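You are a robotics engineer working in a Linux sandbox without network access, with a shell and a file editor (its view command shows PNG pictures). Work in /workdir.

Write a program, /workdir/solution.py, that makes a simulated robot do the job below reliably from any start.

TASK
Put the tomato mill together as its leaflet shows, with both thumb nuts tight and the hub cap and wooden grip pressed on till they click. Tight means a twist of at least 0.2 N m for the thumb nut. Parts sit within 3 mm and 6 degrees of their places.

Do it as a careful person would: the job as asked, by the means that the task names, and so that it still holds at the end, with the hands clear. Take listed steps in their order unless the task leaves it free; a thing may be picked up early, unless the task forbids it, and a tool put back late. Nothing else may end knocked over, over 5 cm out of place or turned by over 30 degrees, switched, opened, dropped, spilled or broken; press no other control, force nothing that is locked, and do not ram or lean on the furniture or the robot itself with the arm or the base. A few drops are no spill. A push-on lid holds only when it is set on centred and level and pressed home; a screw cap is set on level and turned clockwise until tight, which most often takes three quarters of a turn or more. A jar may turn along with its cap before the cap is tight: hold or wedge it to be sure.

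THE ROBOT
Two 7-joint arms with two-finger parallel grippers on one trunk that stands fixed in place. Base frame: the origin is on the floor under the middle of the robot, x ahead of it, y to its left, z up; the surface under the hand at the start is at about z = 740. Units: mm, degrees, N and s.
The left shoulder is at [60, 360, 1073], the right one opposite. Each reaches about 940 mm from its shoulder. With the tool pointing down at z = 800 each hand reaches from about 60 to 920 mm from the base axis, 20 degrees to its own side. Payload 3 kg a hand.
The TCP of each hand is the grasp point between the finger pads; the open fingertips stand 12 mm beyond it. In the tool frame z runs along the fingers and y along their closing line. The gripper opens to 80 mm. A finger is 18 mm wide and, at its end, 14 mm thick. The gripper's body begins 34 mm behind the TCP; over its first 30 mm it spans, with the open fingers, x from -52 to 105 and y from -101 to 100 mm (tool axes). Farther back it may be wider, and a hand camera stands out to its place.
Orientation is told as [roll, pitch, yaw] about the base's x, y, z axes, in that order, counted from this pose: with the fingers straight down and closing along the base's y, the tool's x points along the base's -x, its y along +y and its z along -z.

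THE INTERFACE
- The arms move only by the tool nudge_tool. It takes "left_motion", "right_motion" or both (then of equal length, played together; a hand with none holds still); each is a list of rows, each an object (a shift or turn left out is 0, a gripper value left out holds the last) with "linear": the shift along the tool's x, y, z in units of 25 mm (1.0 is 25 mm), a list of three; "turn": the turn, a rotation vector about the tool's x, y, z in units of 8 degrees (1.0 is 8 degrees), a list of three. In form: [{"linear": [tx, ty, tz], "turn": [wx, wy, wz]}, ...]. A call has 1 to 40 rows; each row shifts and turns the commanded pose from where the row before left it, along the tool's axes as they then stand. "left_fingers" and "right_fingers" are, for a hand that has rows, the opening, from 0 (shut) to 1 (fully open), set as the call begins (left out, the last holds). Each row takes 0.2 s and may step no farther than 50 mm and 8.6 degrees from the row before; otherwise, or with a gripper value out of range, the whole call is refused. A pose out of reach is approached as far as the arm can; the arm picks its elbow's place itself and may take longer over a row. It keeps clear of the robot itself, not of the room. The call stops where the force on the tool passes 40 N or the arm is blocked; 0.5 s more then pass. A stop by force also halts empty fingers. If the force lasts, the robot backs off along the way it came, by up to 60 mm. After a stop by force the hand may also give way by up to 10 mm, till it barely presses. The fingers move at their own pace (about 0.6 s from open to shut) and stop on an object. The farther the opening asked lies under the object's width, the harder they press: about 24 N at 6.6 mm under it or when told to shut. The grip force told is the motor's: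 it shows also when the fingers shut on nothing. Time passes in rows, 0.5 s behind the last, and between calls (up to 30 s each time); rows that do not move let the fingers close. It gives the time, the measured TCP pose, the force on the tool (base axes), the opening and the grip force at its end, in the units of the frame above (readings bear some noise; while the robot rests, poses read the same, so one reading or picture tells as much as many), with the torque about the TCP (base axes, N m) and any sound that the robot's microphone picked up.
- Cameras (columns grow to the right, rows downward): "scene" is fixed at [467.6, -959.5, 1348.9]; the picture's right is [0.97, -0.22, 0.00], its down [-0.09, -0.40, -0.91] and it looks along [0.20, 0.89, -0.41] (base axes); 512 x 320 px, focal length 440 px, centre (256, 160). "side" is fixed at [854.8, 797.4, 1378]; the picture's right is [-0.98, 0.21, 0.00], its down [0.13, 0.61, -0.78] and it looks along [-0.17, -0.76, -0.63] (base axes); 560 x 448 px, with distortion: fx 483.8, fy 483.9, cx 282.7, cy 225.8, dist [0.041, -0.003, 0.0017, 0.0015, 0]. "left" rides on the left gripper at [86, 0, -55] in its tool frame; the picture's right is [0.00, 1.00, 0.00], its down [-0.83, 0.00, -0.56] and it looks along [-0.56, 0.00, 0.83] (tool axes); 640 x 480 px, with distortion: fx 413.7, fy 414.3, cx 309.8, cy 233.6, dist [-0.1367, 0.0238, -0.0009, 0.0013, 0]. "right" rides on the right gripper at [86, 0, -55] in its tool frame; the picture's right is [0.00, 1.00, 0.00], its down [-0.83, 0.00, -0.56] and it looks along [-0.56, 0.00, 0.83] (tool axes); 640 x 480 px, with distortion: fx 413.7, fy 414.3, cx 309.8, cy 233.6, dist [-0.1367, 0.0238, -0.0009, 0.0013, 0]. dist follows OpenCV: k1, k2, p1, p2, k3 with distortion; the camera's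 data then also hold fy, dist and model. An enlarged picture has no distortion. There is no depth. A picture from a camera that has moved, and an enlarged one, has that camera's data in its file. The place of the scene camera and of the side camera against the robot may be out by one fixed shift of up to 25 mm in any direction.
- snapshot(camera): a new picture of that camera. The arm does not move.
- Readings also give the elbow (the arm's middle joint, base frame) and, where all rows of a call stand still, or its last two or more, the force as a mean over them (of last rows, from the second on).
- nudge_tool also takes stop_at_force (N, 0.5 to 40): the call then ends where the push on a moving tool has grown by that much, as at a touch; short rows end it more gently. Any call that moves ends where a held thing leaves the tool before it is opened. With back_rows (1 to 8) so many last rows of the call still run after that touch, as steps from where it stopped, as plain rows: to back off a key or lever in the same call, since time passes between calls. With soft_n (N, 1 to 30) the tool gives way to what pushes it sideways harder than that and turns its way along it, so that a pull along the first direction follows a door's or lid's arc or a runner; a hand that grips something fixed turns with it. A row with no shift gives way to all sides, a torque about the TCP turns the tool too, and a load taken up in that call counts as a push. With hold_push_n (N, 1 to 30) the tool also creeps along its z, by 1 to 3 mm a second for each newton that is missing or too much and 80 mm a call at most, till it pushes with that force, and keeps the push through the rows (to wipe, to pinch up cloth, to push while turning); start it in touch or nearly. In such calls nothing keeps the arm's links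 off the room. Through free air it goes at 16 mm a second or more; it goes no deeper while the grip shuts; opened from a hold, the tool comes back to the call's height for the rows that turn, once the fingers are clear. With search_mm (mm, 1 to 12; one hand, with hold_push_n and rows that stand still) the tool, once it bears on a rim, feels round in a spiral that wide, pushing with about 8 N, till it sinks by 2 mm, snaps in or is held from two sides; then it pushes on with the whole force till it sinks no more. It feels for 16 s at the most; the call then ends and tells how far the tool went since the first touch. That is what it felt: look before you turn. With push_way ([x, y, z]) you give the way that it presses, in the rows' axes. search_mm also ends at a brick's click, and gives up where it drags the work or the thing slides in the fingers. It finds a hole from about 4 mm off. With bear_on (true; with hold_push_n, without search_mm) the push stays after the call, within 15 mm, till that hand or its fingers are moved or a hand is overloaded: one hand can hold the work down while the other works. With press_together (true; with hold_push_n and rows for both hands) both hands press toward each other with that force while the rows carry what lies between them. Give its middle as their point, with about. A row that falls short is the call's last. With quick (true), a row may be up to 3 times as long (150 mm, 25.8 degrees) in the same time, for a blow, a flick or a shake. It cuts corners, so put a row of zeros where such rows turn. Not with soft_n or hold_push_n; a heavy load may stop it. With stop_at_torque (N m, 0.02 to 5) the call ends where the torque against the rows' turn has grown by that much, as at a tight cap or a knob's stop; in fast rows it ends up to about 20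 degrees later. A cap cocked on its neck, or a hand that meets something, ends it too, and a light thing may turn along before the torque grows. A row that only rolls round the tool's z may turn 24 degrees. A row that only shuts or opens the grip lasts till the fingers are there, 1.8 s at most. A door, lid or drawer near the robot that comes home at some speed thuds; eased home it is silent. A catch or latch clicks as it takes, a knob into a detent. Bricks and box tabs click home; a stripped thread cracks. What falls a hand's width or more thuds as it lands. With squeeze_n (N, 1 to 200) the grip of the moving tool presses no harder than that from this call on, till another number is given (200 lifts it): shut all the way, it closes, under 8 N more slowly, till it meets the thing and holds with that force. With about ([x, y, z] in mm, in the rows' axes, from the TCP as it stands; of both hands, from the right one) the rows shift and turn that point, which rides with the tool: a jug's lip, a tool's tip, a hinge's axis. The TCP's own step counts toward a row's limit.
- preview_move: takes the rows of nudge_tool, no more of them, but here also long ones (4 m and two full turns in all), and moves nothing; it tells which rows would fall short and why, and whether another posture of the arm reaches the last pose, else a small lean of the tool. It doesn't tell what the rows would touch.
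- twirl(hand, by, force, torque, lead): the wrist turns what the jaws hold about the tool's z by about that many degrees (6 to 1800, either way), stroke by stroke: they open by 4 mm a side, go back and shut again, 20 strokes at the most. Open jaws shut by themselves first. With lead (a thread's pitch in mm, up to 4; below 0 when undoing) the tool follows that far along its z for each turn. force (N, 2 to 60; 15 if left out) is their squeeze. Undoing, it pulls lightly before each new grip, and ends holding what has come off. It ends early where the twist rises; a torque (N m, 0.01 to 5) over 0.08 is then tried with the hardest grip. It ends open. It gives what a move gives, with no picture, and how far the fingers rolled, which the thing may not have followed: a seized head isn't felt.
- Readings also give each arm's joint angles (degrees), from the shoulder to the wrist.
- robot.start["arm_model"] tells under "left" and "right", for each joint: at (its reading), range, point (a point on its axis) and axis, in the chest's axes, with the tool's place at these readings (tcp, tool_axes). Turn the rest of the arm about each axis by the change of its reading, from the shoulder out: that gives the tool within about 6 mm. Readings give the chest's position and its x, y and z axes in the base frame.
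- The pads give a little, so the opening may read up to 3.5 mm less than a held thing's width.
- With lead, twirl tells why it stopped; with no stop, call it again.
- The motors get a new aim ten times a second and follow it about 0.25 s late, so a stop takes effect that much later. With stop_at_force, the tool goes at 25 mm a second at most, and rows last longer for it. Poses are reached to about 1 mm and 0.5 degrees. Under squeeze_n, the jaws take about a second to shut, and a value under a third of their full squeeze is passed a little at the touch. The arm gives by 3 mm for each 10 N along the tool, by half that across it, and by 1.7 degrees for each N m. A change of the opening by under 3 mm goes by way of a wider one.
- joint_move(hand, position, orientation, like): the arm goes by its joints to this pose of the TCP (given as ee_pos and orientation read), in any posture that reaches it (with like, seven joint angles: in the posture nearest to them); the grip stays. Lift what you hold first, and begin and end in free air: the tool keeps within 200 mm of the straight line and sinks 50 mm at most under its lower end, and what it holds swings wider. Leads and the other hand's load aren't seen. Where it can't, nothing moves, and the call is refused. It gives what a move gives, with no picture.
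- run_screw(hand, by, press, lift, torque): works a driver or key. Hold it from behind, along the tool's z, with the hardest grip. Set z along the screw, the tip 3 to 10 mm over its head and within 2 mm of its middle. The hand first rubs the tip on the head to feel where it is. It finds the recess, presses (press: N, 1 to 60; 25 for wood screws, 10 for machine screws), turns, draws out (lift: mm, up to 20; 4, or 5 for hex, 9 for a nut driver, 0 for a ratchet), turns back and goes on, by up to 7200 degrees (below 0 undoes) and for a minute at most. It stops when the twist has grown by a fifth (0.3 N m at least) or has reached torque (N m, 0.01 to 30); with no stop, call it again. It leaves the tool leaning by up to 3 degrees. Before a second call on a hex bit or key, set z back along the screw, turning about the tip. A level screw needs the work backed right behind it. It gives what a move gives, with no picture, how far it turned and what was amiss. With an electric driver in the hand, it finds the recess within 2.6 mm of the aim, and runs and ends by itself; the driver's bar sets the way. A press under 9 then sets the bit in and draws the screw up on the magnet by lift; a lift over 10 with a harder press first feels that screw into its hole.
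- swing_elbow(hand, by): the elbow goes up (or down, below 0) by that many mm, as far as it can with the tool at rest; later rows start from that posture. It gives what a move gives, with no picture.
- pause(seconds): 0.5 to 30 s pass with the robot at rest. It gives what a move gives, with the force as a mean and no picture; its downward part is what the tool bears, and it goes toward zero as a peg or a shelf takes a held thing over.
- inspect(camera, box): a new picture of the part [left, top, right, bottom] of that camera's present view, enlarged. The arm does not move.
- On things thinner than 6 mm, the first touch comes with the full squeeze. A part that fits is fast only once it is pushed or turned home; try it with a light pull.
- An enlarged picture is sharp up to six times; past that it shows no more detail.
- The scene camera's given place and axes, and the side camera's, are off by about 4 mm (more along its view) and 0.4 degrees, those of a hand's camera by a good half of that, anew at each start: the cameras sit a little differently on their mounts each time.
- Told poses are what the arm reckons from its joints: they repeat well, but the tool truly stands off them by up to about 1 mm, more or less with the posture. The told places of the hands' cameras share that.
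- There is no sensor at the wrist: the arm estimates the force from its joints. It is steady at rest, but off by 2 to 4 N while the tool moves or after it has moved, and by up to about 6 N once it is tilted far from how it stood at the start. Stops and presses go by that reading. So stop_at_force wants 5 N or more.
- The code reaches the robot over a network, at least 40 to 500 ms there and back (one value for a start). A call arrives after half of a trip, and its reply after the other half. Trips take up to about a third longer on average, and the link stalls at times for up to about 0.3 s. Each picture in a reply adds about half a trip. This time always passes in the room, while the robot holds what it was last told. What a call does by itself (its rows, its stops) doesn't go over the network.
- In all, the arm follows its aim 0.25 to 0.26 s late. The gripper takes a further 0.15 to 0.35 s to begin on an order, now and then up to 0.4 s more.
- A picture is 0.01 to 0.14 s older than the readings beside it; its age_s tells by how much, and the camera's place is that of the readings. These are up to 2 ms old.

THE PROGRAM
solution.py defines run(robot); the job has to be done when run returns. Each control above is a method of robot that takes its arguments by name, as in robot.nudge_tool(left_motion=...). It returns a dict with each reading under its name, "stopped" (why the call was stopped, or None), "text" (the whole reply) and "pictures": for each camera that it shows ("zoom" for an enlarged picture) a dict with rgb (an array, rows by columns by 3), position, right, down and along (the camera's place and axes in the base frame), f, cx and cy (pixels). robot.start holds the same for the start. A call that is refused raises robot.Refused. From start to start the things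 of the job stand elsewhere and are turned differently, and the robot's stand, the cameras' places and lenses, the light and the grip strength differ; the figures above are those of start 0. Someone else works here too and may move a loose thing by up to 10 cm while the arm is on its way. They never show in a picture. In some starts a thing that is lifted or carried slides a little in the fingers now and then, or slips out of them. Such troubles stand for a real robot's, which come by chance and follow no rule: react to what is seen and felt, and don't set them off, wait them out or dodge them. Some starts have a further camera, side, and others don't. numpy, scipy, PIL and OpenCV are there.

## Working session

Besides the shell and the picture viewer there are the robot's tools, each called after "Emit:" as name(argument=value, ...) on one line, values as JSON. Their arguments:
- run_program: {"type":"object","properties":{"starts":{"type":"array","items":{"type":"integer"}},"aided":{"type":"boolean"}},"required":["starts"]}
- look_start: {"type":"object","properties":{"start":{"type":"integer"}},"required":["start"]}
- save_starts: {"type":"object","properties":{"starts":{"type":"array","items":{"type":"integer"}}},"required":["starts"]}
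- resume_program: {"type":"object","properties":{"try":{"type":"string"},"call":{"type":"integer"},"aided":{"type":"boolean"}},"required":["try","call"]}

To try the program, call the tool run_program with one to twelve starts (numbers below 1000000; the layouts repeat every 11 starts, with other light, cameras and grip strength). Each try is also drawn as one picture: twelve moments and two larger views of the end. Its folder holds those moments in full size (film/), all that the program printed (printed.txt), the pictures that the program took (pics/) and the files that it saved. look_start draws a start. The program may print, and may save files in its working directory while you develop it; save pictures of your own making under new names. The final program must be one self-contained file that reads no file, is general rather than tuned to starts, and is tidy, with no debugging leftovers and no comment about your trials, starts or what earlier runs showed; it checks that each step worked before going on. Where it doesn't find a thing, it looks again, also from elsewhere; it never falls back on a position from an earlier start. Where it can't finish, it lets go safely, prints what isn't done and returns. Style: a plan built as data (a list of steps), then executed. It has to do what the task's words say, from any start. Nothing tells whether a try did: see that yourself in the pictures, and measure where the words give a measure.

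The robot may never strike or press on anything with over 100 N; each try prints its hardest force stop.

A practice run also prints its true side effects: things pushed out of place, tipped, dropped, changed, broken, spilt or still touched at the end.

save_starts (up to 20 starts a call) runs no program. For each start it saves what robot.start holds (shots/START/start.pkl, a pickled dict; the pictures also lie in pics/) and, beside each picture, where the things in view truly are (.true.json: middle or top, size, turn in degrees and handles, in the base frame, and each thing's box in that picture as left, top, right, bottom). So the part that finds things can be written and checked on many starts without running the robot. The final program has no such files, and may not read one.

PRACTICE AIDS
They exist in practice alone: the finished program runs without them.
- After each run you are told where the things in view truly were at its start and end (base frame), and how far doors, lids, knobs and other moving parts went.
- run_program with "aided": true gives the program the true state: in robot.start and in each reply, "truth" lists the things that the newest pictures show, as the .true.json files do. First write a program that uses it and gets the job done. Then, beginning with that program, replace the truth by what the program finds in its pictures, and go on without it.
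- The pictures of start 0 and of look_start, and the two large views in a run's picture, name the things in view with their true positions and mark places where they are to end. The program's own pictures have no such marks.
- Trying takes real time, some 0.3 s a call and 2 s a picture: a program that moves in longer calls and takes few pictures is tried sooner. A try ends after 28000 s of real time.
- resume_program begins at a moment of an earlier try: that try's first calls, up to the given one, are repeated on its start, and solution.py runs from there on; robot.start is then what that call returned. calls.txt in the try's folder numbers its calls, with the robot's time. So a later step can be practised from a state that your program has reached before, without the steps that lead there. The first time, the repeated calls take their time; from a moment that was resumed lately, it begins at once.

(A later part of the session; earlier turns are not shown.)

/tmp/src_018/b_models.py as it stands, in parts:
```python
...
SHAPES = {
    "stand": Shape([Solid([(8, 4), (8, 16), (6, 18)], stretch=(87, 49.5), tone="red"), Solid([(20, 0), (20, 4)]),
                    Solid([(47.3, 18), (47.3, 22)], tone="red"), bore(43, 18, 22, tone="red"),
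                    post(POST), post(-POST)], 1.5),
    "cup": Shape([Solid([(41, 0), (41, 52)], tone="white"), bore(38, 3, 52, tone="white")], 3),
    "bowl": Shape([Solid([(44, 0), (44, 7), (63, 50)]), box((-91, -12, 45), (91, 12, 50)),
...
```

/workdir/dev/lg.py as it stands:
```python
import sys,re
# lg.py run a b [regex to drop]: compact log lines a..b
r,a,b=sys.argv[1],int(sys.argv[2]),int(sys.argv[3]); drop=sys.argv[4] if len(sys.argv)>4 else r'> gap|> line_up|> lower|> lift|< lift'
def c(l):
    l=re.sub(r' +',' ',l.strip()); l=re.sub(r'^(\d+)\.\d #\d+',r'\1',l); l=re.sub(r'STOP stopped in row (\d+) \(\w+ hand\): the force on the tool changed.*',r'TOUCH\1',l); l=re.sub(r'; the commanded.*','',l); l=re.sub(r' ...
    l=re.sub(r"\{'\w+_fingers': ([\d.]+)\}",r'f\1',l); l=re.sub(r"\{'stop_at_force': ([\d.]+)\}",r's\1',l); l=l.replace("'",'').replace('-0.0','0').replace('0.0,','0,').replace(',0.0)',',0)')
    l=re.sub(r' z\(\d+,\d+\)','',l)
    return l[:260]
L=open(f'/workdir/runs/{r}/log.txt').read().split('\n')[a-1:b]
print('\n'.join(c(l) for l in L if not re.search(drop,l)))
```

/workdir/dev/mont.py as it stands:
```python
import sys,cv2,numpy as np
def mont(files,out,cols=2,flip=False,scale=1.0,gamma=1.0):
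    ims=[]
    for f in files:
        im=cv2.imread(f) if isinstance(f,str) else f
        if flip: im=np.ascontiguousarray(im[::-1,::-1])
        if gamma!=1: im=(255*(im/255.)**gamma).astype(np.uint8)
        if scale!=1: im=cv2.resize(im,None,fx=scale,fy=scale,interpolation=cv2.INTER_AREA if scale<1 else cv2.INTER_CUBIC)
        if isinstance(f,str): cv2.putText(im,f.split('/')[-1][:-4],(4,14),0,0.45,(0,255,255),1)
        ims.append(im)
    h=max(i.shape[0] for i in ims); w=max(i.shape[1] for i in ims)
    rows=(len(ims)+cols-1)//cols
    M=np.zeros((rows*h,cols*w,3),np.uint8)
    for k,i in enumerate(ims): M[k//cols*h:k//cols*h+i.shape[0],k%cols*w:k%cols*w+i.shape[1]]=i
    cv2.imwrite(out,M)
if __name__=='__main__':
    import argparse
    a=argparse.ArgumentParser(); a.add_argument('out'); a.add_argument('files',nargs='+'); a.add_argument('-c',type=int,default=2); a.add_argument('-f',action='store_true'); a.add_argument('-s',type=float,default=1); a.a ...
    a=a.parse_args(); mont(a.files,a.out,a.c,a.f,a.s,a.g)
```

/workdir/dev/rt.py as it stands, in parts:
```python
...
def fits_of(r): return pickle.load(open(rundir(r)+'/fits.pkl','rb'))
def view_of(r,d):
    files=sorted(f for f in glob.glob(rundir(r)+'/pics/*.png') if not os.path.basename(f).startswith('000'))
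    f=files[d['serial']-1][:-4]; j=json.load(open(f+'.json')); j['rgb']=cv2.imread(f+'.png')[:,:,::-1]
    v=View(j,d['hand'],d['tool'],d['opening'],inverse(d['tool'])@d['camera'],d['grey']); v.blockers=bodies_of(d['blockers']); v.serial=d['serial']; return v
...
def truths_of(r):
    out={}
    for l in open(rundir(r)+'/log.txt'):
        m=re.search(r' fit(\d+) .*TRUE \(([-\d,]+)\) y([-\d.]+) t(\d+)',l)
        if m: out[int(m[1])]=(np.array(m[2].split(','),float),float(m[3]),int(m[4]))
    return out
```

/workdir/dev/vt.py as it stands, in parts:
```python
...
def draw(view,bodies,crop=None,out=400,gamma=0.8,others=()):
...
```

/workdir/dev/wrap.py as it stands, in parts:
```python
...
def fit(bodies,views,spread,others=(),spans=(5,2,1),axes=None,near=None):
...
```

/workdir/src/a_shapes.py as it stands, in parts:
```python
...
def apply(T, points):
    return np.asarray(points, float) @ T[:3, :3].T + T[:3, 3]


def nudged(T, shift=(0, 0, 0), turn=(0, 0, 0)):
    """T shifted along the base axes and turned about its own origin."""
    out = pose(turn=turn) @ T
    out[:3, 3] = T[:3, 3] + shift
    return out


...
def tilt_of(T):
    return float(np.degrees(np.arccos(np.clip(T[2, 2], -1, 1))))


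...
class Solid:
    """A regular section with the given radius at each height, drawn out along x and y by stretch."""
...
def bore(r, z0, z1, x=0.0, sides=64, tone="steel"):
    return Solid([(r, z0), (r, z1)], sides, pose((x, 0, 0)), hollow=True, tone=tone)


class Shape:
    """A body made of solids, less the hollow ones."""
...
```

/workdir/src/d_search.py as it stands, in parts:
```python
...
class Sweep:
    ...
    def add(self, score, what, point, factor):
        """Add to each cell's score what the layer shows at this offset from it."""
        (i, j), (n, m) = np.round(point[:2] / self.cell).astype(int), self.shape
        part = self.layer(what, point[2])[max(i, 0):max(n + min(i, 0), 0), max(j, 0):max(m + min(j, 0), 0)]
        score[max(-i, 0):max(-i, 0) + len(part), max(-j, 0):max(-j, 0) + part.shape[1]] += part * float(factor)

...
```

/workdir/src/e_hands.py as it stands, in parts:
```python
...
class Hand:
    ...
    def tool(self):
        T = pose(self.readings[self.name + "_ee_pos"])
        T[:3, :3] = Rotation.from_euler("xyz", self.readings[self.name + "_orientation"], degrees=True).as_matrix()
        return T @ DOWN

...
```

```bash
cd /workdir; python3 dev/lg.py 020_start12 1146 1262 '> gap|> line_up|> lower|> lift|< lift|views_of (stand|crank\+|spindle\+)|recheck|line_up grip' | cut -c1-170 | head -64; for r in 020_start4 020_start9 020_start10 018_start4 018_start5 018_start6 018_start7 018_start8; do echo $r; grep "crank" runs/$r/log.txt | grep "TRUE" | grep "fit_on_guide\|refit_rider" | sed 's/.*TRUE//' | uniq | tr '\n' ';'; echo; done
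```

```text
1304 fit699 see_held grip [l162] e0.77 c0.68 s0.88 d (1.1,-1.1,-2.0) (1.0,1.0,0) mid (703.1,-100.4,770.1) y-0.2 t1.5 TRUE (702,-99,772) y-119.0 t0
1304 fit700 see_held grip [l162] e0.78 c0.67 s0.87 d (1.2,-1.2,2.9) (1.1,1.1,0) mid (703.2,-100.5,770.0) y-0.2 t1.5 TRUE (702,-99,772) y-119.0 t0
1308 . l 18 (766.4,79.9,981.2) (-0.2,-1.4,-43.4) F (0,0.4,-0.9) w 23.4
1309 . l 1 (766.8,78.9,979.4) (-0.1,-1.3,-43.4) F (0.3,0.1,-1.2) w 23.4
1309 fit702 see_held grip [l163] e0.75 c0.69 s0.87 d (0.4,-0.5,-0.5) (0.1,0.1,0) mid (769.0,76.8,963.0) y1.6 t0.3 TRUE (767,79,966) y-117.0 t1
1309 fit703 see_held grip [l163] e0.75 c0.70 s0.87 d (0.5,-0.5,4.4) (0.1,0.2,0) mid (769.0,76.7,962.9) y1.6 t0.4 TRUE (767,79,966) y-117.0 t1
1309 fit705 views_of crank+ [l163] e0.57 c0.49 s0.80 d (-0.4,0.7,-0.1) (0,0,0.1) mid (766.8,104.1,919.4) y-88.4 t0.0 TRUE (768,103,919) y-86.0 t2
1309 fit706 refit_rider crank [l163] e0.64 c0.50 s0.77 d (-0.2,0.4,-0.2) (0,0,1.3) mid (767.0,104.4,919.3) y-87.2 t0.0 TRUE (768,103,919) y-86.0 t2
1309 fit707 views_of crank~ [l163] e0.60 c0.56 s0.97 d (-1.2,0.7,-0.4) (0,0,0) mid (765.9,105.1,919.1) y-87.1 t0.0 TRUE (768,103,919) y-86.0 t2
1309 fit708 line_up grip [l163] e0.75 c0.69 s0.88 d (1.1,-0.7,0.3) (0,0,0) mid (770.1,76.1,963.3) y1.6 t0.4 TRUE (767,79,966) y-117.0 t1
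1309 < gap (27.9,2.8)
1311 . l 2 (765.3,81.0,975.1) (-0.1,-1.3,-42.5) F (-0.3,-0.2,-0.5) w 23.4
1312 . l 2 (765.5,81.5,972.0) (-0.2,-1.8,-42.0) F (-0.6,-0.4,0.3) w 23.4
1314 . l 12 s6 (765.0,81.2,962.4) (0.3,-1.9,-42.0) F (-0.7,-0.7,0.9) w 23.4 TOUCH8
1318 . l 17 (765.1,80.8,962.3) (0.4,-1.6,-42.1) F (-1.3,-0.8,3.4) w 23.4
1319 . l 6 s6 (765.0,80.9,962.4) (0.5,-1.9,-42.1) F (-0.3,-0.1,0.2) w 23.4 TOUCH4
1323 . l 17 (764.9,80.6,962.1) (0.1,-1.6,-42.1) F (-0.9,-0.6,3.5) w 23.4
1325 . l 6 s6 (765.0,80.8,962.2) (0.3,-1.8,-42.1) F (-0.2,-0.4,0.5) w 23.4 TOUCH4
1325 < lower (0.0)
1325 > watch grip grip
1325 > take_lookout right
1329 . r 13 f1.0 (636.3,-112.7,1040.2) (-0.3,-39.7,56.1) F (-0.2,-1.5,-0.8) w 80.1
1329 . r 1 (635.9,-112.7,1041.2) (-0.2,-39.7,56.0) F (-0.2,-1.6,-0.5) w 80.1
1329 < take_lookout (1.0)
1329 fit709 see_held grip [l164] e0.79 c0.73 s0.88 d (0.3,-0.3,0.1) (-0.8,-0.8,0) mid (767.4,78.6,945.9) y2.9 t1.4 TRUE (766,81,948) y-116.0 t3
1329 fit712 views_of crank+ [l164] e0.52 c0.58 s0.68 d (0.1,0,0) (0,0,0) mid (767.2,104.4,919.5) y-87.2 t0.0 TRUE (767,103,919) y-87.0 t5
1329 fit713 refit_rider crank [l164] e0.55 c0.45 s0.71 d (0.1,0.1,0) (0,0,-2.0) mid (766.6,104.5,919.5) y-89.2 t0.0 TRUE (767,103,919) y-87.0 t5
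1329 fit714 views_of crank~ [l164] e0.57 c0.49 s0.85 d (-1.2,-0.3,-0.5) (0,0,-0.2) mid (765.3,104.2,919.0) y-89.3 t0.0 TRUE (767,103,919) y-87.0 t5
1329 fit715 views_of crank+ [r165] e0.55 c0.83 s0.79 d (-0.2,0.3,0.4) (0,0,0) mid (766.4,104.8,919.9) y-89.1 t0.0 TRUE (767,103,919) y-87.0 t5
1329 fit716 views_of crank~ [r165] e0.45 c0.85 s0.86 d (0.1,-1.1,-1.3) (0,0,0) mid (766.7,103.4,918.2) y-89.1 t0.0 TRUE (767,103,919) y-87.0 t5
1329 fit717 line_up grip [l164, r165] e0.48 c0.59 s0.85 d (1.6,0,0.2) (0,0.1,0) mid (769.1,78.6,946.1) y2.9 t1.3 TRUE (766,81,948) y-116.0 t3
1329 < gap (10.9,2.4)
1331 . l 2 s12 (764.9,80.8,965.7) (0.2,-1.8,-42.1) F (-0.8,-0.7,-0.1) w 23.4
1332 . l 1 (762.8,80.9,965.3) (0.5,-0.5,-44.0) F (-0.6,-0.4,-1.0) w 23.4
1334 . l 9 s6 (763.3,80.7,962.5) (0.4,-0.4,-44.3) F (-0.5,0.4,0.8) w 23.4 TOUCH5
1338 . l 17 (763.6,79.8,962.1) (0.5,-0.6,-44.4) F (-0.2,-0.7,4.2) w 23.4
1339 . l 6 s6 (763.8,80,962.3) (0.6,-0.8,-44.4) F (0.6,-0.4,0.7) w 23.4 TOUCH4
1343 . l 17 (763.1,79.8,962.0) (0.2,-0.4,-44.4) F (1.4,-1.6,3.6) w 23.4
1345 . l 6 s6 (763.1,79.9,962.2) (0.4,-0.6,-44.4) F (1.2,-0.8,-0.1) w 23.4 TOUCH4
1345 < lower (0.0)
1345 fit718 see_held grip [l166] e0.78 c0.71 s0.88 d (0.2,-0.3,0.1) (-0.6,-0.5,0) mid (765.3,77.8,945.9) y0.6 t0.9 TRUE (764,80,948) y-118.0 t2
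1345 fit719 see_held grip [l166] e0.78 c0.72 s0.88 d (0.3,-0.3,5.0) (-0.5,-0.4,0) mid (765.4,77.7,945.8) y0.6 t0.9 TRUE (764,80,948) y-118.0 t2
1345 fit721 views_of crank+ [l166] e0.58 c0.42 s0.66 d (-0.1,-0.3,0) (0,0,0) mid (766.5,104.1,919.5) y-89.1 t0.0 TRUE (767,103,919) y-87.0 t5
1345 fit722 refit_rider crank [l166] e0.57 c0.42 s0.66 d (0,0,0) (0,0,-0.5) mid (766.2,104.1,919.5) y-89.6 t0.0 TRUE (767,103,919) y-87.0 t5
1345 fit723 views_of crank~ [l166] e0.57 c0.51 s0.84 d (-1.1,0.1,-0.6) (0,0,-0.1) mid (765.1,104.2,918.9) y-89.7 t0.0 TRUE (767,103,919) y-87.0 t5
1345 fit724 views_of crank+ [r167] e0.55 c0.82 s0.78 d (0.1,0.6,0.4) (0,0,0) mid (766.3,104.7,919.9) y-89.6 t0.0 TRUE (767,103,919) y-87.0 t5
1345 fit725 views_of crank~ [r167] e0.48 c0.85 s0.85 d (0.1,-1.1,-1.3) (0,0,0.1) mid (766.3,103.0,918.2) y-89.6 t0.0 TRUE (767,103,919) y-87.0 t5
1345 fit726 line_up grip [l166, r167] e0.50 c0.58 s0.88 d (1.1,-0.1,0.6) (0,0.1,0) mid (766.4,77.8,946.5) y0.6 t0.9 TRUE (764,80,948) y-118.0 t2
1345 < gap (11.2,0.5)
1347 . l 2 s12 (763.0,80.1,964.4) (0.3,-0.6,-44.4) F (1.0,-0.8,-1.7) w 23.4
1348 . l 1 (763.2,79.9,966.1) (0.1,0.5,-44.4) F (1.8,-0.3,-1.1) w 23.4
1349 . l 9 s6 (764.0,80.6,962.6) (0.1,0.2,-44.4) F (1.0,-0.3,0.2) w 23.4 TOUCH6
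1353 . l 17 (763.6,79.6,962.3) (0.3,0.3,-44.8) F (0.6,-1.0,3.8) w 23.4
1355 . l 6 s6 (763.8,79.9,962.4) (0.3,0.3,-44.8) F (0.7,-0.2,1.1) w 23.4 TOUCH4
1359 . l 17 (763.5,79.6,962.2) (0.3,0.1,-44.8) F (0.3,-1.1,2.8) w 23.4
1360 . l 6 s6 (763.6,79.9,962.3) (0.4,0,-44.8) F (-0.1,0,-0.6) w 23.4 TOUCH4
1360 < lower (0.0)
1360 fit727 see_held grip [l168] e0.78 c0.73 s0.88 d (0.3,-0.3,0) (-0.6,-0.6,0) mid (765.8,77.8,946.0) y0.2 t1.1 TRUE (764,80,948) y-119.0 t3
1360 fit730 views_of crank+ [l168] e0.58 c0.40 s0.66 d (0.1,-0.2,0) (0,0,-0.1) mid (766.3,103.9,919.5) y-89.7 t0.0 TRUE (767,103,919) y-87.0 t5
1360 fit731 refit_rider crank [l168] e0.56 c0.40 s0.67 d (-0.1,0.2,-0.1) (0,0,-0.1) mid (766.2,104.0,919.4) y-89.8 t0.0 TRUE (767,103,919) y-87.0 t5
1360 fit732 views_of crank~ [l168] e0.57 c0.50 s0.84 d (-1.1,0.1,-0.4) (0,0,-0.1) mid (765.0,104.1,919.1) y-89.9 t0.0 TRUE (767,103,919) y-87.0 t5
1360 fit733 views_of crank+ [r169] e0.54 c0.82 s0.76 d (-0.1,0.6,0.5) (0,0,0.1) mid (766.1,104.6,920.0) y-89.7 t0.0 TRUE (767,103,919) y-87.0 t5
1360 fit734 views_of crank~ [r169] e0.46 c0.83 s0.89 d (0.2,-1.2,-1.3) (0,0,0.1) mid (766.4,102.8,918.2) y-89.7 t0.0 TRUE (767,103,919) y-87.0 t5
1360 fit735 line_up grip [l168, r169] e0.51 c0.59 s0.86 d (1.2,-0.1,0.4) (0,0,0) mid (767.0,77.7,946.4) y0.2 t1.1 TRUE (764,80,948) y-119.0 t3
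020_start4
 (777,102,919) y-98.0 t5 z(902,935); (776,102,919) y-98.0 t2 z(904,934); (776,103,919) y-99.0 t2 z(904,935); (776,103,919) y-98.0 t2 z(904,935);
020_start9
 (768,93,920) y-104.0 t1 z(905,934); (769,93,919) y-103.0 t2 z(904,935); (768,93,919) y-102.0 t5 z(902,935); (767,92,919) y-103.0 t5 z(902,935); (767,93,919) y-104.0 t5 z(902,935); (772,92,919) y-96.0 t5 z(902,936);
020_start10
 (761,96,919) y-87.0 t5 z(902,935); (760,97,919) y-86.0 t2 z(904,935); (759,97,919) y-88.0 t4 z(902,935); (759,98,919) y-90.0 t2 z(904,935); (759,97,919) y-89.0 t4 z(902,935); (761,97,919) y-86.0 t5 z(902,935);
018_start4

018_start5

018_start6

018_start7

018_start8
```

```bash
cd /workdir; cat dev/rt.py; grep -n "see_held grip\|look_close grip" runs/020_start{4,9,10}/log.txt | sed 's/  */ /g' | cut -c1-200 | awk 'NR%1==0' | head -30
```

```text
exec(open('/workdir/dev/vt.py').read())
SH=dict(SHAPES,FINGER=FINGER,PALM=PALM)
def bodies_of(l): return [(SH[k],T) for k,T in l]
def rundir(r): return glob.glob(f'/workdir/runs/{r}')[0]
def fits_of(r): return pickle.load(open(rundir(r)+'/fits.pkl','rb'))
def view_of(r,d):
    files=sorted(f for f in glob.glob(rundir(r)+'/pics/*.png') if not os.path.basename(f).startswith('000'))
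    f=files[d['serial']-1][:-4]; j=json.load(open(f+'.json')); j['rgb']=cv2.imread(f+'.png')[:,:,::-1]
    v=View(j,d['hand'],d['tool'],d['opening'],inverse(d['tool'])@d['camera'],d['grey']); v.blockers=bodies_of(d['blockers']); v.serial=d['serial']; return v
def bench_of(rec):
    b=Bench()
    for p,(k,T,f) in zip(b.parts,rec['parts']): p.pose,p.fitted=T,f
    b.mill=b.stand.pose if b.stand.pose is not None else b.mill
    return b
import re
def truths_of(r):
    out={}
    for l in open(rundir(r)+'/log.txt'):
        m=re.search(r' fit(\d+) .*TRUE \(([-\d,]+)\) y([-\d.]+) t(\d+)',l)
        if m: out[int(m[1])]=(np.array(m[2].split(','),float),float(m[3]),int(m[4]))
    return out
runs/020_start4/log.txt:958:1695.2 #513 fit530 refit look_close grip ['r127'] e0.68 c0.61 s0.87 d (-0.8,-0.5,-0.1) (0.0,-0.0,0.0) mid (879.9,-151.9,757.9) y0.0 t0.0 TRUE (880,-153,758) y-72.0 t0 z(740
runs/020_start4/log.txt:980:1729.7 #531 fit535 refit look_close grip ['l130'] e0.66 c0.74 s0.88 d (1.2,-0.5,0.1) (0.0,0.0,-0.0) mid (694.8,-89.5,758.1) y-0.0 t0.0 TRUE (694,-90,758) y-72.0 t0 z(740,77
runs/020_start9/log.txt:855:1190.4 #441 fit528 refit look_close grip ['r111'] e0.75 c0.66 s0.88 d (3.1,-1.1,0.4) (0.0,0.0,0.0) mid (887.0,-166.7,758.4) y0.0 t0.0 TRUE (884,-166,758) y-118.0 t0 z(740,7
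runs/020_start9/log.txt:878:1225.3 #459 fit533 refit look_close grip ['l114'] e0.65 c0.74 s0.88 d (1.1,-0.4,0.2) (0.0,0.0,0.0) mid (690.9,-89.4,758.2) y0.0 t0.0 TRUE (691,-89,758) y-118.0 t0 z(740,776
runs/020_start10/log.txt:979:1811.7 #514 fit521 refit look_close grip ['r118'] e0.67 c0.68 s0.88 d (1.6,-0.8,0.1) (0.0,0.0,0.0) mid (821.8,-158.3,758.1) y0.0 t0.0 TRUE (821,-158,758) y-91.0 t0 z(740,7
runs/020_start10/log.txt:1001:1840.8 #532 fit526 refit look_close grip ['l121'] e0.67 c0.70 s0.88 d (0.7,-0.8,0.1) (0.0,0.0,0.0) mid (693.0,-89.8,758.1) y0.0 t0.0 TRUE (693,-89,758) y-91.0 t0 z(740,77
```

```bash
cd /workdir; cat dev/vt.py | head -40; grep -n "see_held grip" runs/020_start{4,9,10}/log.txt | sed 's/  */ /g' | cut -c1-200 | head -3;  grep -n "see_held *grip" runs/020_start{4,9,10}/log.txt | sed 's/  */ /g; s/runs.020_//; s/log.txt//; s/ z(.*//' | cut -c1-170
```

```text
import sys,json,glob,os,time,pickle
src=''.join(open(f).read() for f in sorted(glob.glob('/workdir/src/[a-z]_*.py')))
exec(compile(src,'src','exec'))
sys.path.insert(0,'/workdir/dev')
from mont import mont
R0=np.diag([-1.,1.,-1.])
def loadview(path,hand,opening,mount=CAMERA,grey=None):
    j=json.load(open(path+'.json')); j['rgb']=cv2.imread(path+'.png')[:,:,::-1]
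    C=np.eye(4); U,_,V=np.linalg.svd(np.array([j['right'],j['down'],j['along']]).T); C[:3,:3]=U@V; C[:3,3]=j['position']
    told=CAMERA.copy(); told[:3,3]={'left':(85.8,0,-54.2),'right':(85.7,0,-53.3)}[hand]
    v=View(j,hand,C@inverse(told),opening,mount,grey)
    if grey is None: v.grey=np.array([118,114,104.])
    return v
def draw(view,bodies,crop=None,out=400,gamma=0.8,others=()):
    im=(255*(view.image/255)**gamma).astype(np.uint8)[:,:,::-1].copy(); allp=[]
    for shape,T in bodies:
        p,w=shape.outline(apply(inverse(T),view.eye)); p=apply(T,p); p=p[view.sees(p,list(bodies)+list(others))]; allp.append(view.project(p))
    allp=np.vstack(allp)
    if len(allp)==0: return np.zeros((out,out,3),np.uint8)
    lo,hi=allp.min(0),allp.max(0); c=(lo+hi)/2; h=max(hi-lo)/2*1.15+4
    s=out/(2*h); M=np.array([[-s,0,out/2+s*c[0]],[0,-s,out/2+s*c[1]]])
    im=cv2.warpAffine(im,M,(out,out),flags=cv2.INTER_CUBIC)
    for q in allp@M[:,:2].T+M[:,2]: cv2.circle(im,(int(q[0]*16),int(q[1]*16)),12,(0,255,0),-1,cv2.LINE_AA,4)
    return im
def survey(s,h): return [f[:-4] for f in sorted(glob.glob(f'/workdir/runs/008_start{s}/pics/*_{h}.png'))[1:3]]
def drawfingers(v,m):
    im=(255*(v.image/255)**.6).astype(np.uint8)[:,:,::-1].copy(); im=cv2.resize(im,None,fx=2,fy=2,interpolation=cv2.INTER_CUBIC); v.mount_at(m)
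    for a,b in FINGER_EDGES:
        for s in (1,-1):
            p=(np.linspace(a,b,10)+(0,v.opening/2,0))*(1,s,1)
            for q in (v.project(apply(v.tool,p))+0.5)*2-0.5: cv2.circle(im,(int(q[0]*16),int(q[1]*16)),16,(0,255,0),-1,cv2.LINE_AA,4)
    return np.hstack([im[640:,60:380],im[640:,860:1180]])
KIND={'mill stand':'stand','catch cup':'cup','mill bowl':'bowl','sieve disc':'sieve','paddle spindle':'spindle','steel spring':'spring','bridge bar':'bridge','spacer sleeve':'sleeve','crank arm':'crank','thumb nut':'nut','hub cap':'cap','wooden grip':'grip'}
def truepose(t):
    k=KIND[t['name']]; T=pose((t['centre'][0],t['centre'][1],t['foot_top_z'][0]),(0,0,t['yaw']))
    if k=='crank': T=T@pose((-22,0,0))
    if k=='spindle': T=T@pose((3.2,2.9,0))
    return k,T
def truths(s):
    out={}
start4/:966:1703.8 #519 fit531 see_held grip ['r128'] e0.87 c0.59 s0.84 d (0.9,0.0,0.6) (0.0,-2.5,0.0) mid (880.2,-152.1,772.5) y0.2 t2.5 TRUE (880,-153,772) y-72.0 t0
start4/:988:1738.2 #537 fit536 see_held grip ['l131'] e0.75 c0.71 s0.87 d (1.0,-0.6,-1.1) (0.6,1.0,-0.0) mid (696.2,-90.1,771.1) y0.3 t1.2 TRUE (694,-89,772) y-72.0 t0
start4/:989:1738.2 #537 fit537 see_held grip ['l131'] e0.76 c0.72 s0.87 d (1.1,-0.6,3.8) (0.7,1.0,-0.0) mid (696.3,-90.2,771.0) y0.3 t1.3 TRUE (694,-89,772) y-72.0 t0
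start4/:993:1744.1 #540 fit539 see_held grip ['l132'] e0.74 c0.80 s0.87 d (0.3,-0.2,-0.3) (-0.0,0.1,-0.0) mid (773.1,77.6,964.3) y-8.5 t0.1 TRUE (771,79,966) y-81.0 t1
start9/:863:1199.8 #447 fit529 see_held grip ['r112'] e0.84 c0.58 s0.84 d (-0.2,-0.1,0.9) (-0.0,-0.4,-0.0) mid (885.9,-167.2,772.5) y0.1 t0.4 TRUE (884,-167,773) y-118.0 
start9/:886:1234.0 #465 fit534 see_held grip ['l115'] e0.75 c0.70 s0.87 d (0.8,-0.9,-1.7) (1.3,1.2,-0.0) mid (692.6,-90.5,770.3) y0.0 t1.6 TRUE (691,-89,772) y-119.0 t0
start9/:887:1234.0 #465 fit535 see_held grip ['l115'] e0.75 c0.70 s0.87 d (0.9,-0.9,3.2) (1.3,1.2,-0.0) mid (692.7,-90.6,770.2) y0.0 t1.7 TRUE (691,-89,772) y-119.0 t0
start9/:891:1240.1 #468 fit537 see_held grip ['l116'] e0.76 c0.77 s0.87 d (0.3,-0.3,-0.4) (0.1,0.0,0.0) mid (766.3,67.4,964.2) y4.4 t0.2 TRUE (764,70,966) y-114.0 t1
start9/:892:1240.1 #468 fit538 see_held grip ['l116'] e0.76 c0.77 s0.87 d (0.4,-0.4,4.6) (0.2,0.1,0.0) mid (766.4,67.4,964.2) y4.4 t0.2 TRUE (764,70,966) y-114.0 t1
start9/:914:1263.6 #480 fit544 see_held grip ['l117'] e0.72 c0.75 s0.87 d (-0.0,0.0,0.0) (0.0,-0.0,0.0) mid (763.1,68.1,946.7) y1.1 t0.4 TRUE (761,70,948) y-118.0 t2
start9/:915:1263.6 #480 fit545 see_held grip ['l117'] e0.72 c0.76 s0.87 d (0.0,-0.0,4.9) (0.1,0.0,0.0) mid (763.2,68.1,946.6) y1.1 t0.4 TRUE (761,70,948) y-118.0 t2
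start9/:934:1281.7 #489 fit553 see_held grip ['l119'] e0.74 c0.73 s0.87 d (-0.1,0.1,0.1) (-0.1,-0.2,0.0) mid (761.3,68.8,946.8) y0.5 t0.5 TRUE (760,71,948) y-118.0 t2
start10/:987:1818.8 #520 fit522 see_held grip ['r119'] e0.82 c0.55 s0.87 d (1.0,-0.0,0.4) (0.1,-0.2,0.0) mid (822.1,-158.2,772.5) y0.0 t0.2 TRUE (821,-158,773) y-91.0 t0
start10/:1009:1848.0 #538 fit527 see_held grip ['l122'] e0.76 c0.68 s0.88 d (1.0,-1.0,-1.5) (1.1,1.0,-0.0) mid (694.6,-91.3,771.0) y0.1 t1.4 TRUE (693,-90,772) y-91.0 t0
start10/:1010:1848.0 #538 fit528 see_held grip ['l122'] e0.77 c0.68 s0.88 d (1.1,-1.0,3.4) (1.1,1.0,-0.0) mid (694.7,-91.3,770.9) y0.1 t1.4 TRUE (693,-90,772) y-91.0 t0
start10/:1014:1853.0 #541 fit530 see_held grip ['l123'] e0.72 c0.78 s0.87 d (0.3,-0.3,-0.4) (0.1,0.1,0.0) mid (762.5,71.2,963.6) y2.8 t0.3 TRUE (760,73,965) y-88.0 t1
start10/:1015:1853.0 #541 fit531 see_held grip ['l123'] e0.72 c0.76 s0.87 d (0.3,-0.4,4.5) (0.2,0.2,0.0) mid (762.6,71.2,963.5) y2.8 t0.4 TRUE (760,73,965) y-88.0 t1
start10/:1032:1869.5 #549 fit537 see_held grip ['l124'] e0.72 c0.79 s0.88 d (0.5,-0.4,0.2) (-1.1,-1.1,-0.0) mid (761.9,70.9,934.7) y2.8 t1.7 TRUE (760,73,936) y-88.0 t3
start10/:1045:1873.3 #553 fit544 see_held grip ['l125'] e0.68 c0.75 s0.88 d (0.2,-0.2,-0.1) (-0.2,-0.2,0.0) mid (760.2,71.6,934.1) y0.0 t0.3 TRUE (758,73,936) y-91.0 t2
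```

```bash
cd /workdir; export OMP_NUM_THREADS=1 OPENBLAS_NUM_THREADS=1; cat > dev/v14.py <<'E'
exec(open('/workdir/dev/rt.py').read())
ims=[]
for r,i,j in (('020_start12',698,699),('020_start9',533,534)):
    F=fits_of(r); f0,f1=F[i],F[j]
    v0=view_of(r,f0['views'][0]); v1=view_of(r,f1['views'][0])
    ims+= [draw(v0,[(SHAPES['grip'],f0['result'][0])],out=450), draw(v1,[(SHAPES['grip'],f1['bodies'][0][1])],out=450), draw(v1,[(SHAPES['grip'],f1['result'][0])],out=450)]
mont(ims,'v/a.png',3)
E
python3 dev/v14.py
```

```text
(no output)
```

View /workdir/v/a.png

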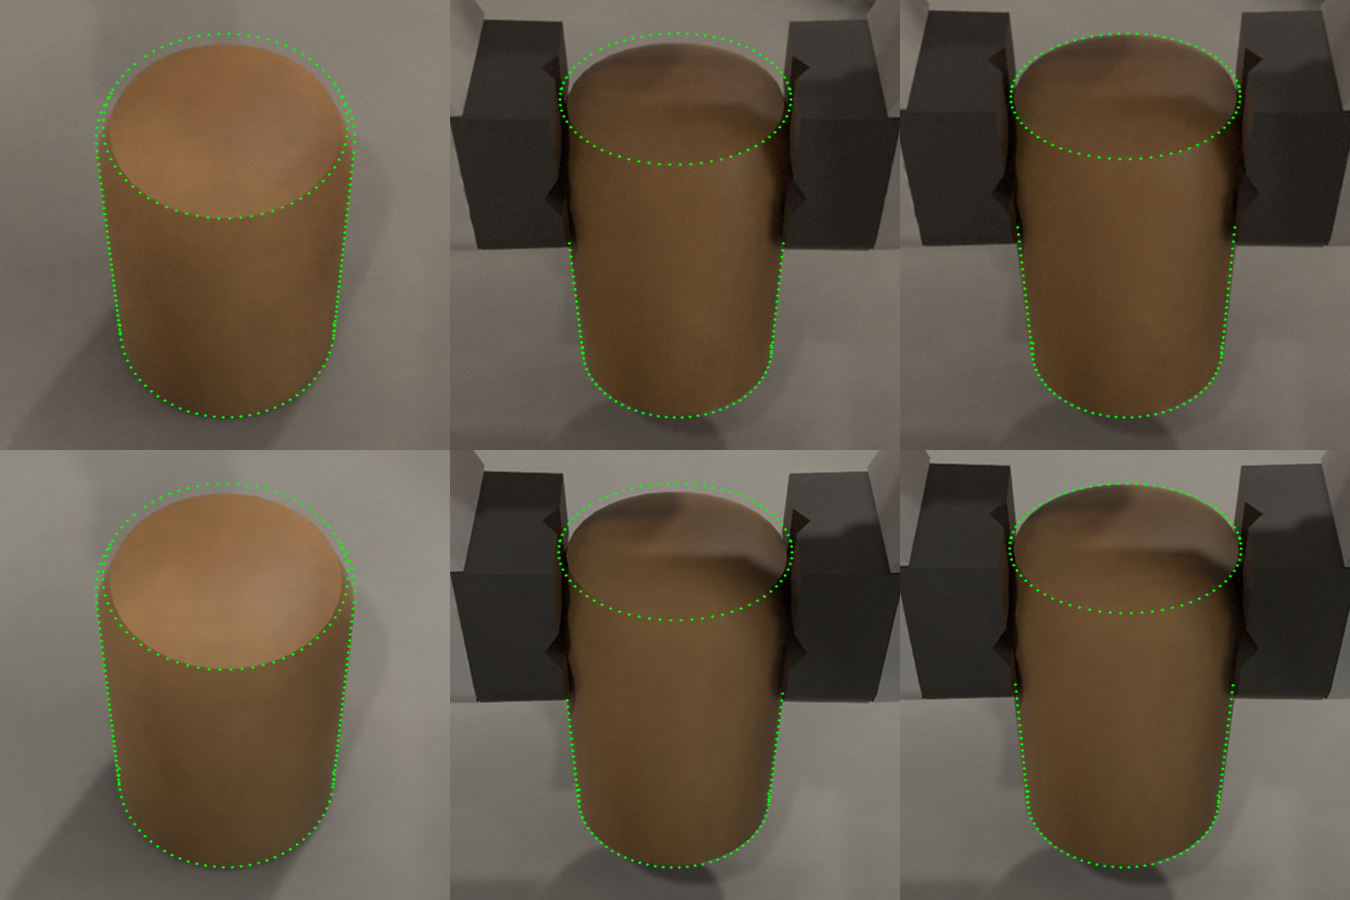

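```bash
cd /workdir; export OMP_NUM_THREADS=1 OPENBLAS_NUM_THREADS=1; sed -n 60,220p src/a_shapes.py
```

```text
def towards(angle):
    return np.array([np.cos(np.radians(angle)), np.sin(np.radians(angle)), 0.0])


def wrap(angle, period=360):
    return (angle + period / 2) % period - period / 2


def tilt_of(T):
    return float(np.degrees(np.arccos(np.clip(T[2, 2], -1, 1))))


def unit(v):
    return v / (np.linalg.norm(v, axis=-1, keepdims=True) + 1e-12)


def flat(v):
    return float(np.hypot(v[0], v[1]))


def dots(a, b):
    return np.einsum("...i,...i->...", a, b)


# ---------------------------------------------------------------- solid models


class Solid:
    """A regular section with the given radius at each height, drawn out along x and y by stretch."""

    def __init__(self, profile, sides=64, at=None, stretch=(0, 0), hollow=False, tone="steel"):
        self.r, self.z = np.array(profile, float).T
        self.sides, self.stretch, self.hollow, self.tone = sides, np.array(stretch, float), hollow, tone
        self.at = np.eye(4) if at is None else at
        self.back = inverse(self.at)

    def depth(self, points):
        p = apply(self.back, points)
        x, y = (np.maximum(np.abs(p[..., k]) - self.stretch[k], 0) for k in (0, 1))
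        if self.sides == 4:
            out = np.maximum(x, y)
        elif self.sides == 6:
            out = np.maximum(x, 0.5 * x + 0.866 * y)
        else:
            out = np.hypot(x, y)
        z = p[..., 2]
        return np.minimum(np.interp(z, self.z, self.r) - out, np.minimum(z - self.z[0], self.z[-1] - z))

    def mesh(self):
        """Rings of corners from the bottom's middle to the top's, and the normals of the faces between."""
        step = 2 * np.pi / self.sides
        angles = (np.arange(self.sides) + 0.5) * step
        ring = np.stack([np.cos(angles), np.sin(angles)], 1) / (np.cos(step / 2) if self.sides <= 6 else 1)
        r, z = np.r_[0, self.r, 0], np.r_[self.z[0], self.z, self.z[-1]]
        xy = r[:, None, None] * ring + np.sign(ring) * self.stretch * (r > 0)[:, None, None]
        corners = np.dstack([xy, np.repeat(z[:, None], self.sides, 1)])
        slope = unit(np.stack([np.diff(z), -np.diff(r)], 1))
        normals = np.dstack([np.outer(slope[:, 0], np.cos(angles + step / 2)),
                             np.outer(slope[:, 0], np.sin(angles + step / 2)),
                             np.repeat(slope[:, 1:], self.sides, 1)])
        return apply(self.at, corners), normals @ self.at[:3, :3].T * (-1 if self.hollow else 1)

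    def edges(self, step):
        """Points on the mesh's edges, with their directions and the normals on either side."""
        corners, normals = self.mesh()
        rows = []
        for k in range(1, len(corners) - 1):
            ring = np.vstack([corners[k], corners[k][:1]])
            run = np.r_[0, np.cumsum(np.linalg.norm(np.diff(ring, axis=0), axis=1))]
            s = np.arange(step / 2, run[-1], step)
            i = np.searchsorted(run, s) - 1
            way = unit(ring[i + 1] - ring[i])
            rows.append(np.stack([ring[i] + way * (s - run[i])[:, None], way, normals[k - 1, i], normals[k, i]], 1))
            rise = corners[k + 1] - corners[k]
            count = int(round(np.linalg.norm(rise[0]) / step)) if k < len(corners) - 2 else 0
            for share in (np.arange(count) + 0.5) / max(count, 1):
                rows.append(np.stack([corners[k] + share * rise, unit(rise), np.roll(normals[k], 1, 0), normals[k]], 1))
        return np.concatenate(rows)

    def skin(self, step):
        """Points strewn over the faces, with their normals."""
        corners, normals = self.mesh()
        a, b, c, d = corners[:-1], np.roll(corners, -1, 1)[:-1], corners[1:], np.roll(corners, -1, 1)[1:]
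        area = np.linalg.norm(np.cross(d - a, c - b), axis=-1).ravel() / 2
        chance = np.random.default_rng(0)
        count = int(area.sum() / step ** 2) + 4
        i = np.searchsorted(np.cumsum(area), (np.arange(count) + 0.5) / count * area.sum())
        a, b, c, d = (v.reshape(-1, 3)[i] for v in (a, b, c, d))
        s, t = chance.random((2, count, 1))
        return np.stack([(a + s * (b - a)) * (1 - t) + (c + s * (d - c)) * t, normals.reshape(-1, 3)[i]], 1)


def box(low, high, at=None, tone="steel"):
    low, high = np.array(low, float), np.array(high, float)
    half = (high - low) / 2
    r = min(half[:2])
    place = (np.eye(4) if at is None else at) @ pose((low + high) / 2)
    return Solid([(r, -half[2]), (r, half[2])], 4, place, half[:2] - r, tone=tone)


def bore(r, z0, z1, x=0.0, sides=64, tone="steel"):
    return Solid([(r, z0), (r, z1)], sides, pose((x, 0, 0)), hollow=True, tone=tone)


class Shape:
    """A body made of solids, less the hollow ones."""

    def __init__(self, solids, step=1.5):
        self.solids, self.step = solids, step
        rows = np.concatenate([s.edges(step) for s in solids])
        p, _, a, b = rows.transpose(1, 0, 2)
        crease = dots(a, b) < 0.8
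        inside = sum(self.depth(p + 0.3 * (i * a + j * b)) > 0 for i in (1, -1) for j in (1, -1))
        smooth = (self.depth(p + 0.3 * a) < 0) & (self.depth(p - 0.3 * a) > 0)
        keep = np.where(crease, inside % 2 == 1, smooth)
        self.lines, self.crease = rows[keep], crease[keep]
        skins = [s.skin(2 * step) for s in solids]
        tones = np.concatenate([[s.tone] * len(k) for s, k in zip(solids, skins)])
        p, n = np.concatenate(skins).transpose(1, 0, 2)
        keep = (self.depth(p + 0.3 * n) < 0) & (self.depth(p - 0.3 * n) > 0)
        self.skin, self.normals, self.tones = p[keep], n[keep], tones[keep]
        points = np.vstack([self.skin, self.lines[self.crease, 0]])
        self.low, self.high = points.min(0), points.max(0)
        self.middle = (self.low + self.high) / 2
        self.radius = float(np.linalg.norm(points - self.middle, axis=1).max())
        order = np.argsort(-np.linalg.norm(points - self.middle, axis=1))
        self.cloud = points[order][np.unique(np.round(points[order] / 5), axis=0, return_index=True)[1]]

    def depth(self, points):
        """About how far each point lies inside (below 0: outside)."""
        depth = np.max([s.depth(points) for s in self.solids if not s.hollow], 0)
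        for s in self.solids:
            if s.hollow:
                depth = np.minimum(depth, -s.depth(points))
        return depth

    def bottom(self, T):
        """The height of the lowest point in the pose T."""
        return float((self.lines[:, 0] @ T[2, :3]).min() + T[2, 3])

    def outline(self, eye):
        """The edges that face the eye, as points and directions."""
        p, way, a, b = self.lines.transpose(1, 0, 2)
        front_a, front_b = dots(eye - p, a) > 0, dots(eye - p, b) > 0
        keep = (front_a != front_b) | self.crease
        return p[keep], way[keep]

    def hides(self, points, eye):
        """Which of the points this body hides from the eye."""
        way = unit(eye - points) + 1e-9
        a, b = (self.low - points) / way, (self.high - points) / way
        near = np.maximum(np.minimum(a, b).max(1), 1.2)
        far = np.minimum(np.maximum(a, b).min(1), np.linalg.norm(eye - points, axis=1))
        hidden = np.zeros(len(points), bool)
        counts = np.maximum(np.ceil((far - near) / 1.8), 0).astype(int)
        ray = np.repeat(np.arange(len(points)), counts)
        along = near[ray] + 1.8 * (np.arange(len(ray)) - np.repeat(np.cumsum(counts) - counts, counts))
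        if len(ray):
            hidden[ray[self.depth(points[ray] + along[:, None] * way[ray]) > 0.25]] = True
        return hidden
```

```bash
cd /workdir; export OMP_NUM_THREADS=1 OPENBLAS_NUM_THREADS=1; cat > dev/v15.py <<'E'
exec(open('/workdir/dev/rt.py').read())
import collections
# bias of held-part fits against the truth, in the camera's frame (right, down, along)
B=collections.defaultdict(list)
for r in ['020_start%d'%s for s in (2,4,9,10,11,12)]:
    F=fits_of(r); TR=truths_of(r); seen=set()
    for i,f in enumerate(F):
        if f['who'] in('see_held','line_up') or f.get('up')=='look_close':
            if i not in TR: continue
            k=f['bodies'][0][0]; key=(f['views'][0]['serial'],f['who'])
            if key in seen or f['views'][0]['hand']!='left' or f['result'][1]<.5: continue
            seen.add(key)
            if k in('crank','spindle'): continue
            mid=apply(f['result'][0],SHAPES[k].middle); d=mid-TR[i][0]
            if np.linalg.norm(d)<6: B[k,f['who']].append(np.r_[d@f['views'][0]['tool'][:3,:3],f['result'][1]])
for k in sorted(B): a=np.array(B[k]); print(k,len(a),a.mean(0).round(2),a.std(0).round(2))
E
python3 dev/v15.py
```

```text
('bowl', 'line_up') 25 [-0.39  0.07 -0.9   0.64] [0.72 0.61 0.5  0.06]
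('bowl', 'refit') 6 [-0.31  0.2  -0.26  0.65] [0.39 0.63 0.19 0.03]
('bowl', 'see_held') 33 [-0.17  0.07 -0.71  0.69] [0.63 0.49 0.57 0.06]
('bridge', 'line_up') 12 [-0.03  0.01  0.03  0.74] [0.4  0.46 0.32 0.04]
('bridge', 'refit') 9 [-0.9   0.12 -0.06  0.82] [0.37 0.47 0.09 0.03]
('bridge', 'see_held') 21 [-0.32 -0.   -0.42  0.84] [0.4  0.49 0.44 0.03]
('cap', 'line_up') 8 [-0.12  0.07 -0.93  0.83] [0.61 0.58 0.32 0.03]
('cap', 'refit') 4 [-0.67 -0.18 -0.38  0.86] [0.69 0.38 0.06 0.02]
('cap', 'see_held') 12 [-0.2   0.   -0.9   0.85] [0.51 0.59 0.29 0.05]
('cup', 'line_up') 12 [-0.7   0.26 -0.73  0.7 ] [0.42 0.38 0.51 0.02]
('cup', 'refit') 6 [-0.5   0.62 -0.73  0.69] [0.54 0.49 0.2  0.04]
('cup', 'see_held') 19 [-0.65  0.23 -0.73  0.7 ] [0.44 0.64 0.5  0.03]
('grip', 'line_up') 26 [-1.93 -0.81  1.14  0.66] [1.39 0.82 1.06 0.09]
('grip', 'refit') 7 [-0.33 -0.23 -0.09  0.65] [0.41 0.44 0.05 0.02]
('grip', 'see_held') 38 [-2.59 -0.33  2.06  0.76] [0.4  0.37 0.51 0.03]
('nut', 'line_up') 16 [-1.26 -0.    0.    0.83] [0.37 0.64 0.52 0.03]
('nut', 'refit') 8 [-0.47  0.11 -0.1   0.86] [0.62 0.38 0.13 0.03]
('nut', 'see_held') 24 [-0.93 -0.02 -0.21  0.82] [0.46 0.54 0.4  0.04]
('sieve', 'line_up') 8 [ 0.28  0.03 -0.89  0.79] [0.39 0.5  0.42 0.03]
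('sieve', 'refit') 3 [-0.42 -0.32 -0.89  0.74] [0.83 0.16 0.14 0.06]
('sieve', 'see_held') 12 [ 0.07 -0.09 -1.08  0.78] [0.53 0.47 0.44 0.02]
('sleeve', 'line_up') 16 [-1.04 -0.09  0.06  0.79] [0.61 0.61 0.65 0.05]
('sleeve', 'refit') 10 [-0.63  0.13  0.03  0.91] [0.46 0.52 0.08 0.01]
('sleeve', 'see_held') 26 [-1.03  0.01  0.09  0.81] [0.42 0.52 0.46 0.05]
('spring', 'line_up') 9 [-0.77  0.1  -0.32  0.64] [1.08 0.51 1.35 0.03]
('spring', 'refit') 4 [-0.71 -0.11 -0.25  0.66] [0.42 0.21 0.13 0.03]
('spring', 'see_held') 13 [-1.21  0.02 -0.08  0.65] [0.86 0.46 0.96 0.05]
('stand', 'refit') 5 [-0.89 -1.18 -0.06  0.57] [0.47 0.4  0.19 0.02]
```

```bash
cd /workdir; export OMP_NUM_THREADS=1 OPENBLAS_NUM_THREADS=1; cat > dev/v16.py <<'E'
exec(open('/workdir/dev/rt.py').read())
data=[]
for r,i,j in (('020_start12',698,699),('020_start9',533,534),('020_start10',526,527),('020_start4',535,536),('020_start9',528,529),('020_start10',521,522)):
    F=fits_of(r); f0,f1=F[i],F[j]; TR=truths_of(r)
    data.append((view_of(r,f0['views'][0]),f0['result'][0],view_of(r,f1['views'][0]),f1['bodies'][0][1],TR[j][0]))
def shape(r,h,r2,k):
    return Shape([Solid([(r,0),(r,h),(r2,h+0.3),(r2*.8,h+(36-h)*k),(1,36)],tone='wood'),bore(4.3,0,18,tone='wood')],1)
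for p in [(12.5,32,11.8,.6),(12.5,31.5,11.8,.6),(12.5,31,11.8,.6),(12.5,32,12.2,.6),(12.5,32,11.5,.6),(12.4,32,11.8,.6),(12.5,32,11.8,.4),(12.5,31,12.2,.6),(12.5,30,12.2,.6)]:
    S=shape(*p); out=[]
    for v0,T0,v1,T1,true in data:
        a=fit([(S,T0)],[v0],(3,3,.4,.05,.05,0)); T=nudged(T1,(a.pose-T0)[:3,3]*(1,1,0))
        for _ in range(2): b=fit([(S,T)],[v1],(1,.36,3,.6,2.5,0),(),(4,1.5,1),v1.tool); T=b.pose
        out.append(np.r_[a.edges,b.edges,(apply(b.pose,S.middle)-true)@v1.tool[:3,:3],tilt_of(b.pose)])
    out=np.array(out); print(p,out[:4].mean(0).round(2),out[4:].mean(0).round(2))
E
python3 dev/v16.py
```

```text
(12.5, 32, 11.8, 0.6) [ 0.67  0.78  1.05  0.08 -2.52  1.09] [ 0.61  0.81  0.4  -0.24 -1.49  1.4 ]
(12.5, 31.5, 11.8, 0.6) [ 0.66  0.76  1.06  0.08 -2.69  0.84] [ 0.64  0.78  0.45 -0.23 -1.61  0.87]
(12.5, 31, 11.8, 0.6) [ 0.55  0.71  0.99  0.11 -2.71  0.56] [ 0.62  0.75  0.61 -0.25 -1.74  0.91]
(12.5, 32, 12.2, 0.6) [ 0.67  0.8   0.73  0.09 -2.12  1.09] [ 0.63  0.81  0.14 -0.23 -1.12  0.88]
(12.5, 32, 11.5, 0.6) [ 0.67  0.77  1.17  0.09 -2.71  0.97] [ 0.6   0.79  0.51 -0.19 -1.57  1.93]
(12.4, 32, 11.8, 0.6) [ 0.65  0.79  1.3   0.08 -2.68  0.78] [ 0.6   0.81  0.65 -0.2  -1.66  1.11]
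(12.5, 32, 11.8, 0.4) [ 0.67  0.76  1.51  0.1  -2.96  1.72] [ 0.63  0.77  1.07 -0.26 -2.26  2.65]
(12.5, 31, 12.2, 0.6) [ 0.58  0.76  1.06  0.1  -2.68  0.48] [ 0.63  0.77  0.51 -0.24 -1.6   0.87]
(12.5, 30, 12.2, 0.6) [ 0.53  0.64  1.31  0.06 -3.14  0.59] [ 0.59  0.72  0.61 -0.16 -1.73  1.52]
```

```bash
cd /workdir; export OMP_NUM_THREADS=1 OPENBLAS_NUM_THREADS=1; python3 - <<'E'
import re
s=open('dev/v16.py').read()
s=s.replace("def shape(r,h,r2,k):","def shape(r,h,r2,h2):").replace("(r2,h+0.3),(r2*.8,h+(36-h)*k),(1,36)","(r2,h2),(r2*.6,h2+(36-h2)*.7),(1,36)")
s=re.sub(r"for p in \[.*\]:","for p in [(12.5,32,11.7,34),(12.5,32.5,11.7,34),(12.5,32,11.5,34.5),(12.5,32,11.7,34.5),(12.5,33,11.7,34),(12.5,33,11.5,34.5),(12.5,32,12,34),(12.5,31,11.7,34),(12.5,32,11.7,33.5),(12.5,33,12,33.5),(12.6,32,11.7,34)]:",s)
open('dev/v16.py','w').write(s)
E
python3 dev/v16.py
```

```text
(12.5, 32, 11.7, 34) [ 0.73  0.84 -1.07  0.08 -0.37  2.35] [ 0.69  0.86 -0.25 -0.19 -0.64  1.06]
(12.5, 32.5, 11.7, 34) [ 0.72  0.85 -1.08  0.07 -0.37  2.37] [ 0.69  0.86 -0.35 -0.21 -0.49  1.39]
(12.5, 32, 11.5, 34.5) [ 0.76  0.85 -1.33  0.07  0.15  1.51] [ 0.78  0.87 -0.83 -0.2   0.23  0.8 ]
(12.5, 32, 11.7, 34.5) [ 0.72  0.82 -1.59  0.07  0.39  2.05] [ 0.74  0.87 -0.77 -0.19  0.16  0.89]
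(12.5, 33, 11.7, 34) [ 0.74  0.8  -0.48  0.06 -0.66  2.35] [ 0.69  0.8  -0.63 -0.17 -0.26  2.56]
(12.5, 33, 11.5, 34.5) [ 0.73  0.85 -1.34  0.06  0.17  1.51] [ 0.76  0.87 -0.83 -0.2   0.23  0.81]
(12.5, 32, 12, 34) [ 0.73  0.81 -1.34  0.08 -0.13  2.97] [ 0.7   0.88 -0.2  -0.21 -0.76  0.98]
(12.5, 31, 11.7, 34) [ 0.74  0.84 -1.06  0.08 -0.39  2.35] [ 0.69  0.86 -0.33 -0.18 -0.51  1.34]
(12.5, 32, 11.7, 33.5) [ 0.73  0.85 -0.57  0.09 -1.13  2.63] [ 0.67  0.82 -0.22 -0.21 -0.69  1.15]
(12.5, 33, 12, 33.5) [ 0.72  0.81 -0.13  0.08 -1.16  2.57] [ 0.68  0.81 -0.47 -0.2  -0.49  2.44]
(12.6, 32, 11.7, 34) [ 0.73  0.86 -1.37  0.08 -0.18  2.28] [ 0.71  0.85 -0.62 -0.17 -0.29  1.36]
```

```bash
cd /workdir; export OMP_NUM_THREADS=1 OPENBLAS_NUM_THREADS=1; cat > dev/v14.py <<'E'
exec(open('/workdir/dev/rt.py').read())
ims=[]
F=fits_of('020_start12')
S=Shape([Solid([(12.5,0),(12.5,32),(11.5,34.5),(7,35.5),(1,36)],tone='wood'),bore(4.3,0,18,tone='wood')],2.5)
for i,k in ((670,0),(717,1),(294,0),(295,0)):
    f=F[i]; v=view_of('020_start12',f['views'][k]); T=fit([(S,f['result'][0])],[v],(3,3,3,2,2,0)).pose
    ims.append(draw(v,[(S,T)],out=600,gamma=.6))
mont(ims,'v/a.png',2)
E
python3 dev/v14.py
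```

```text
(no output)
```

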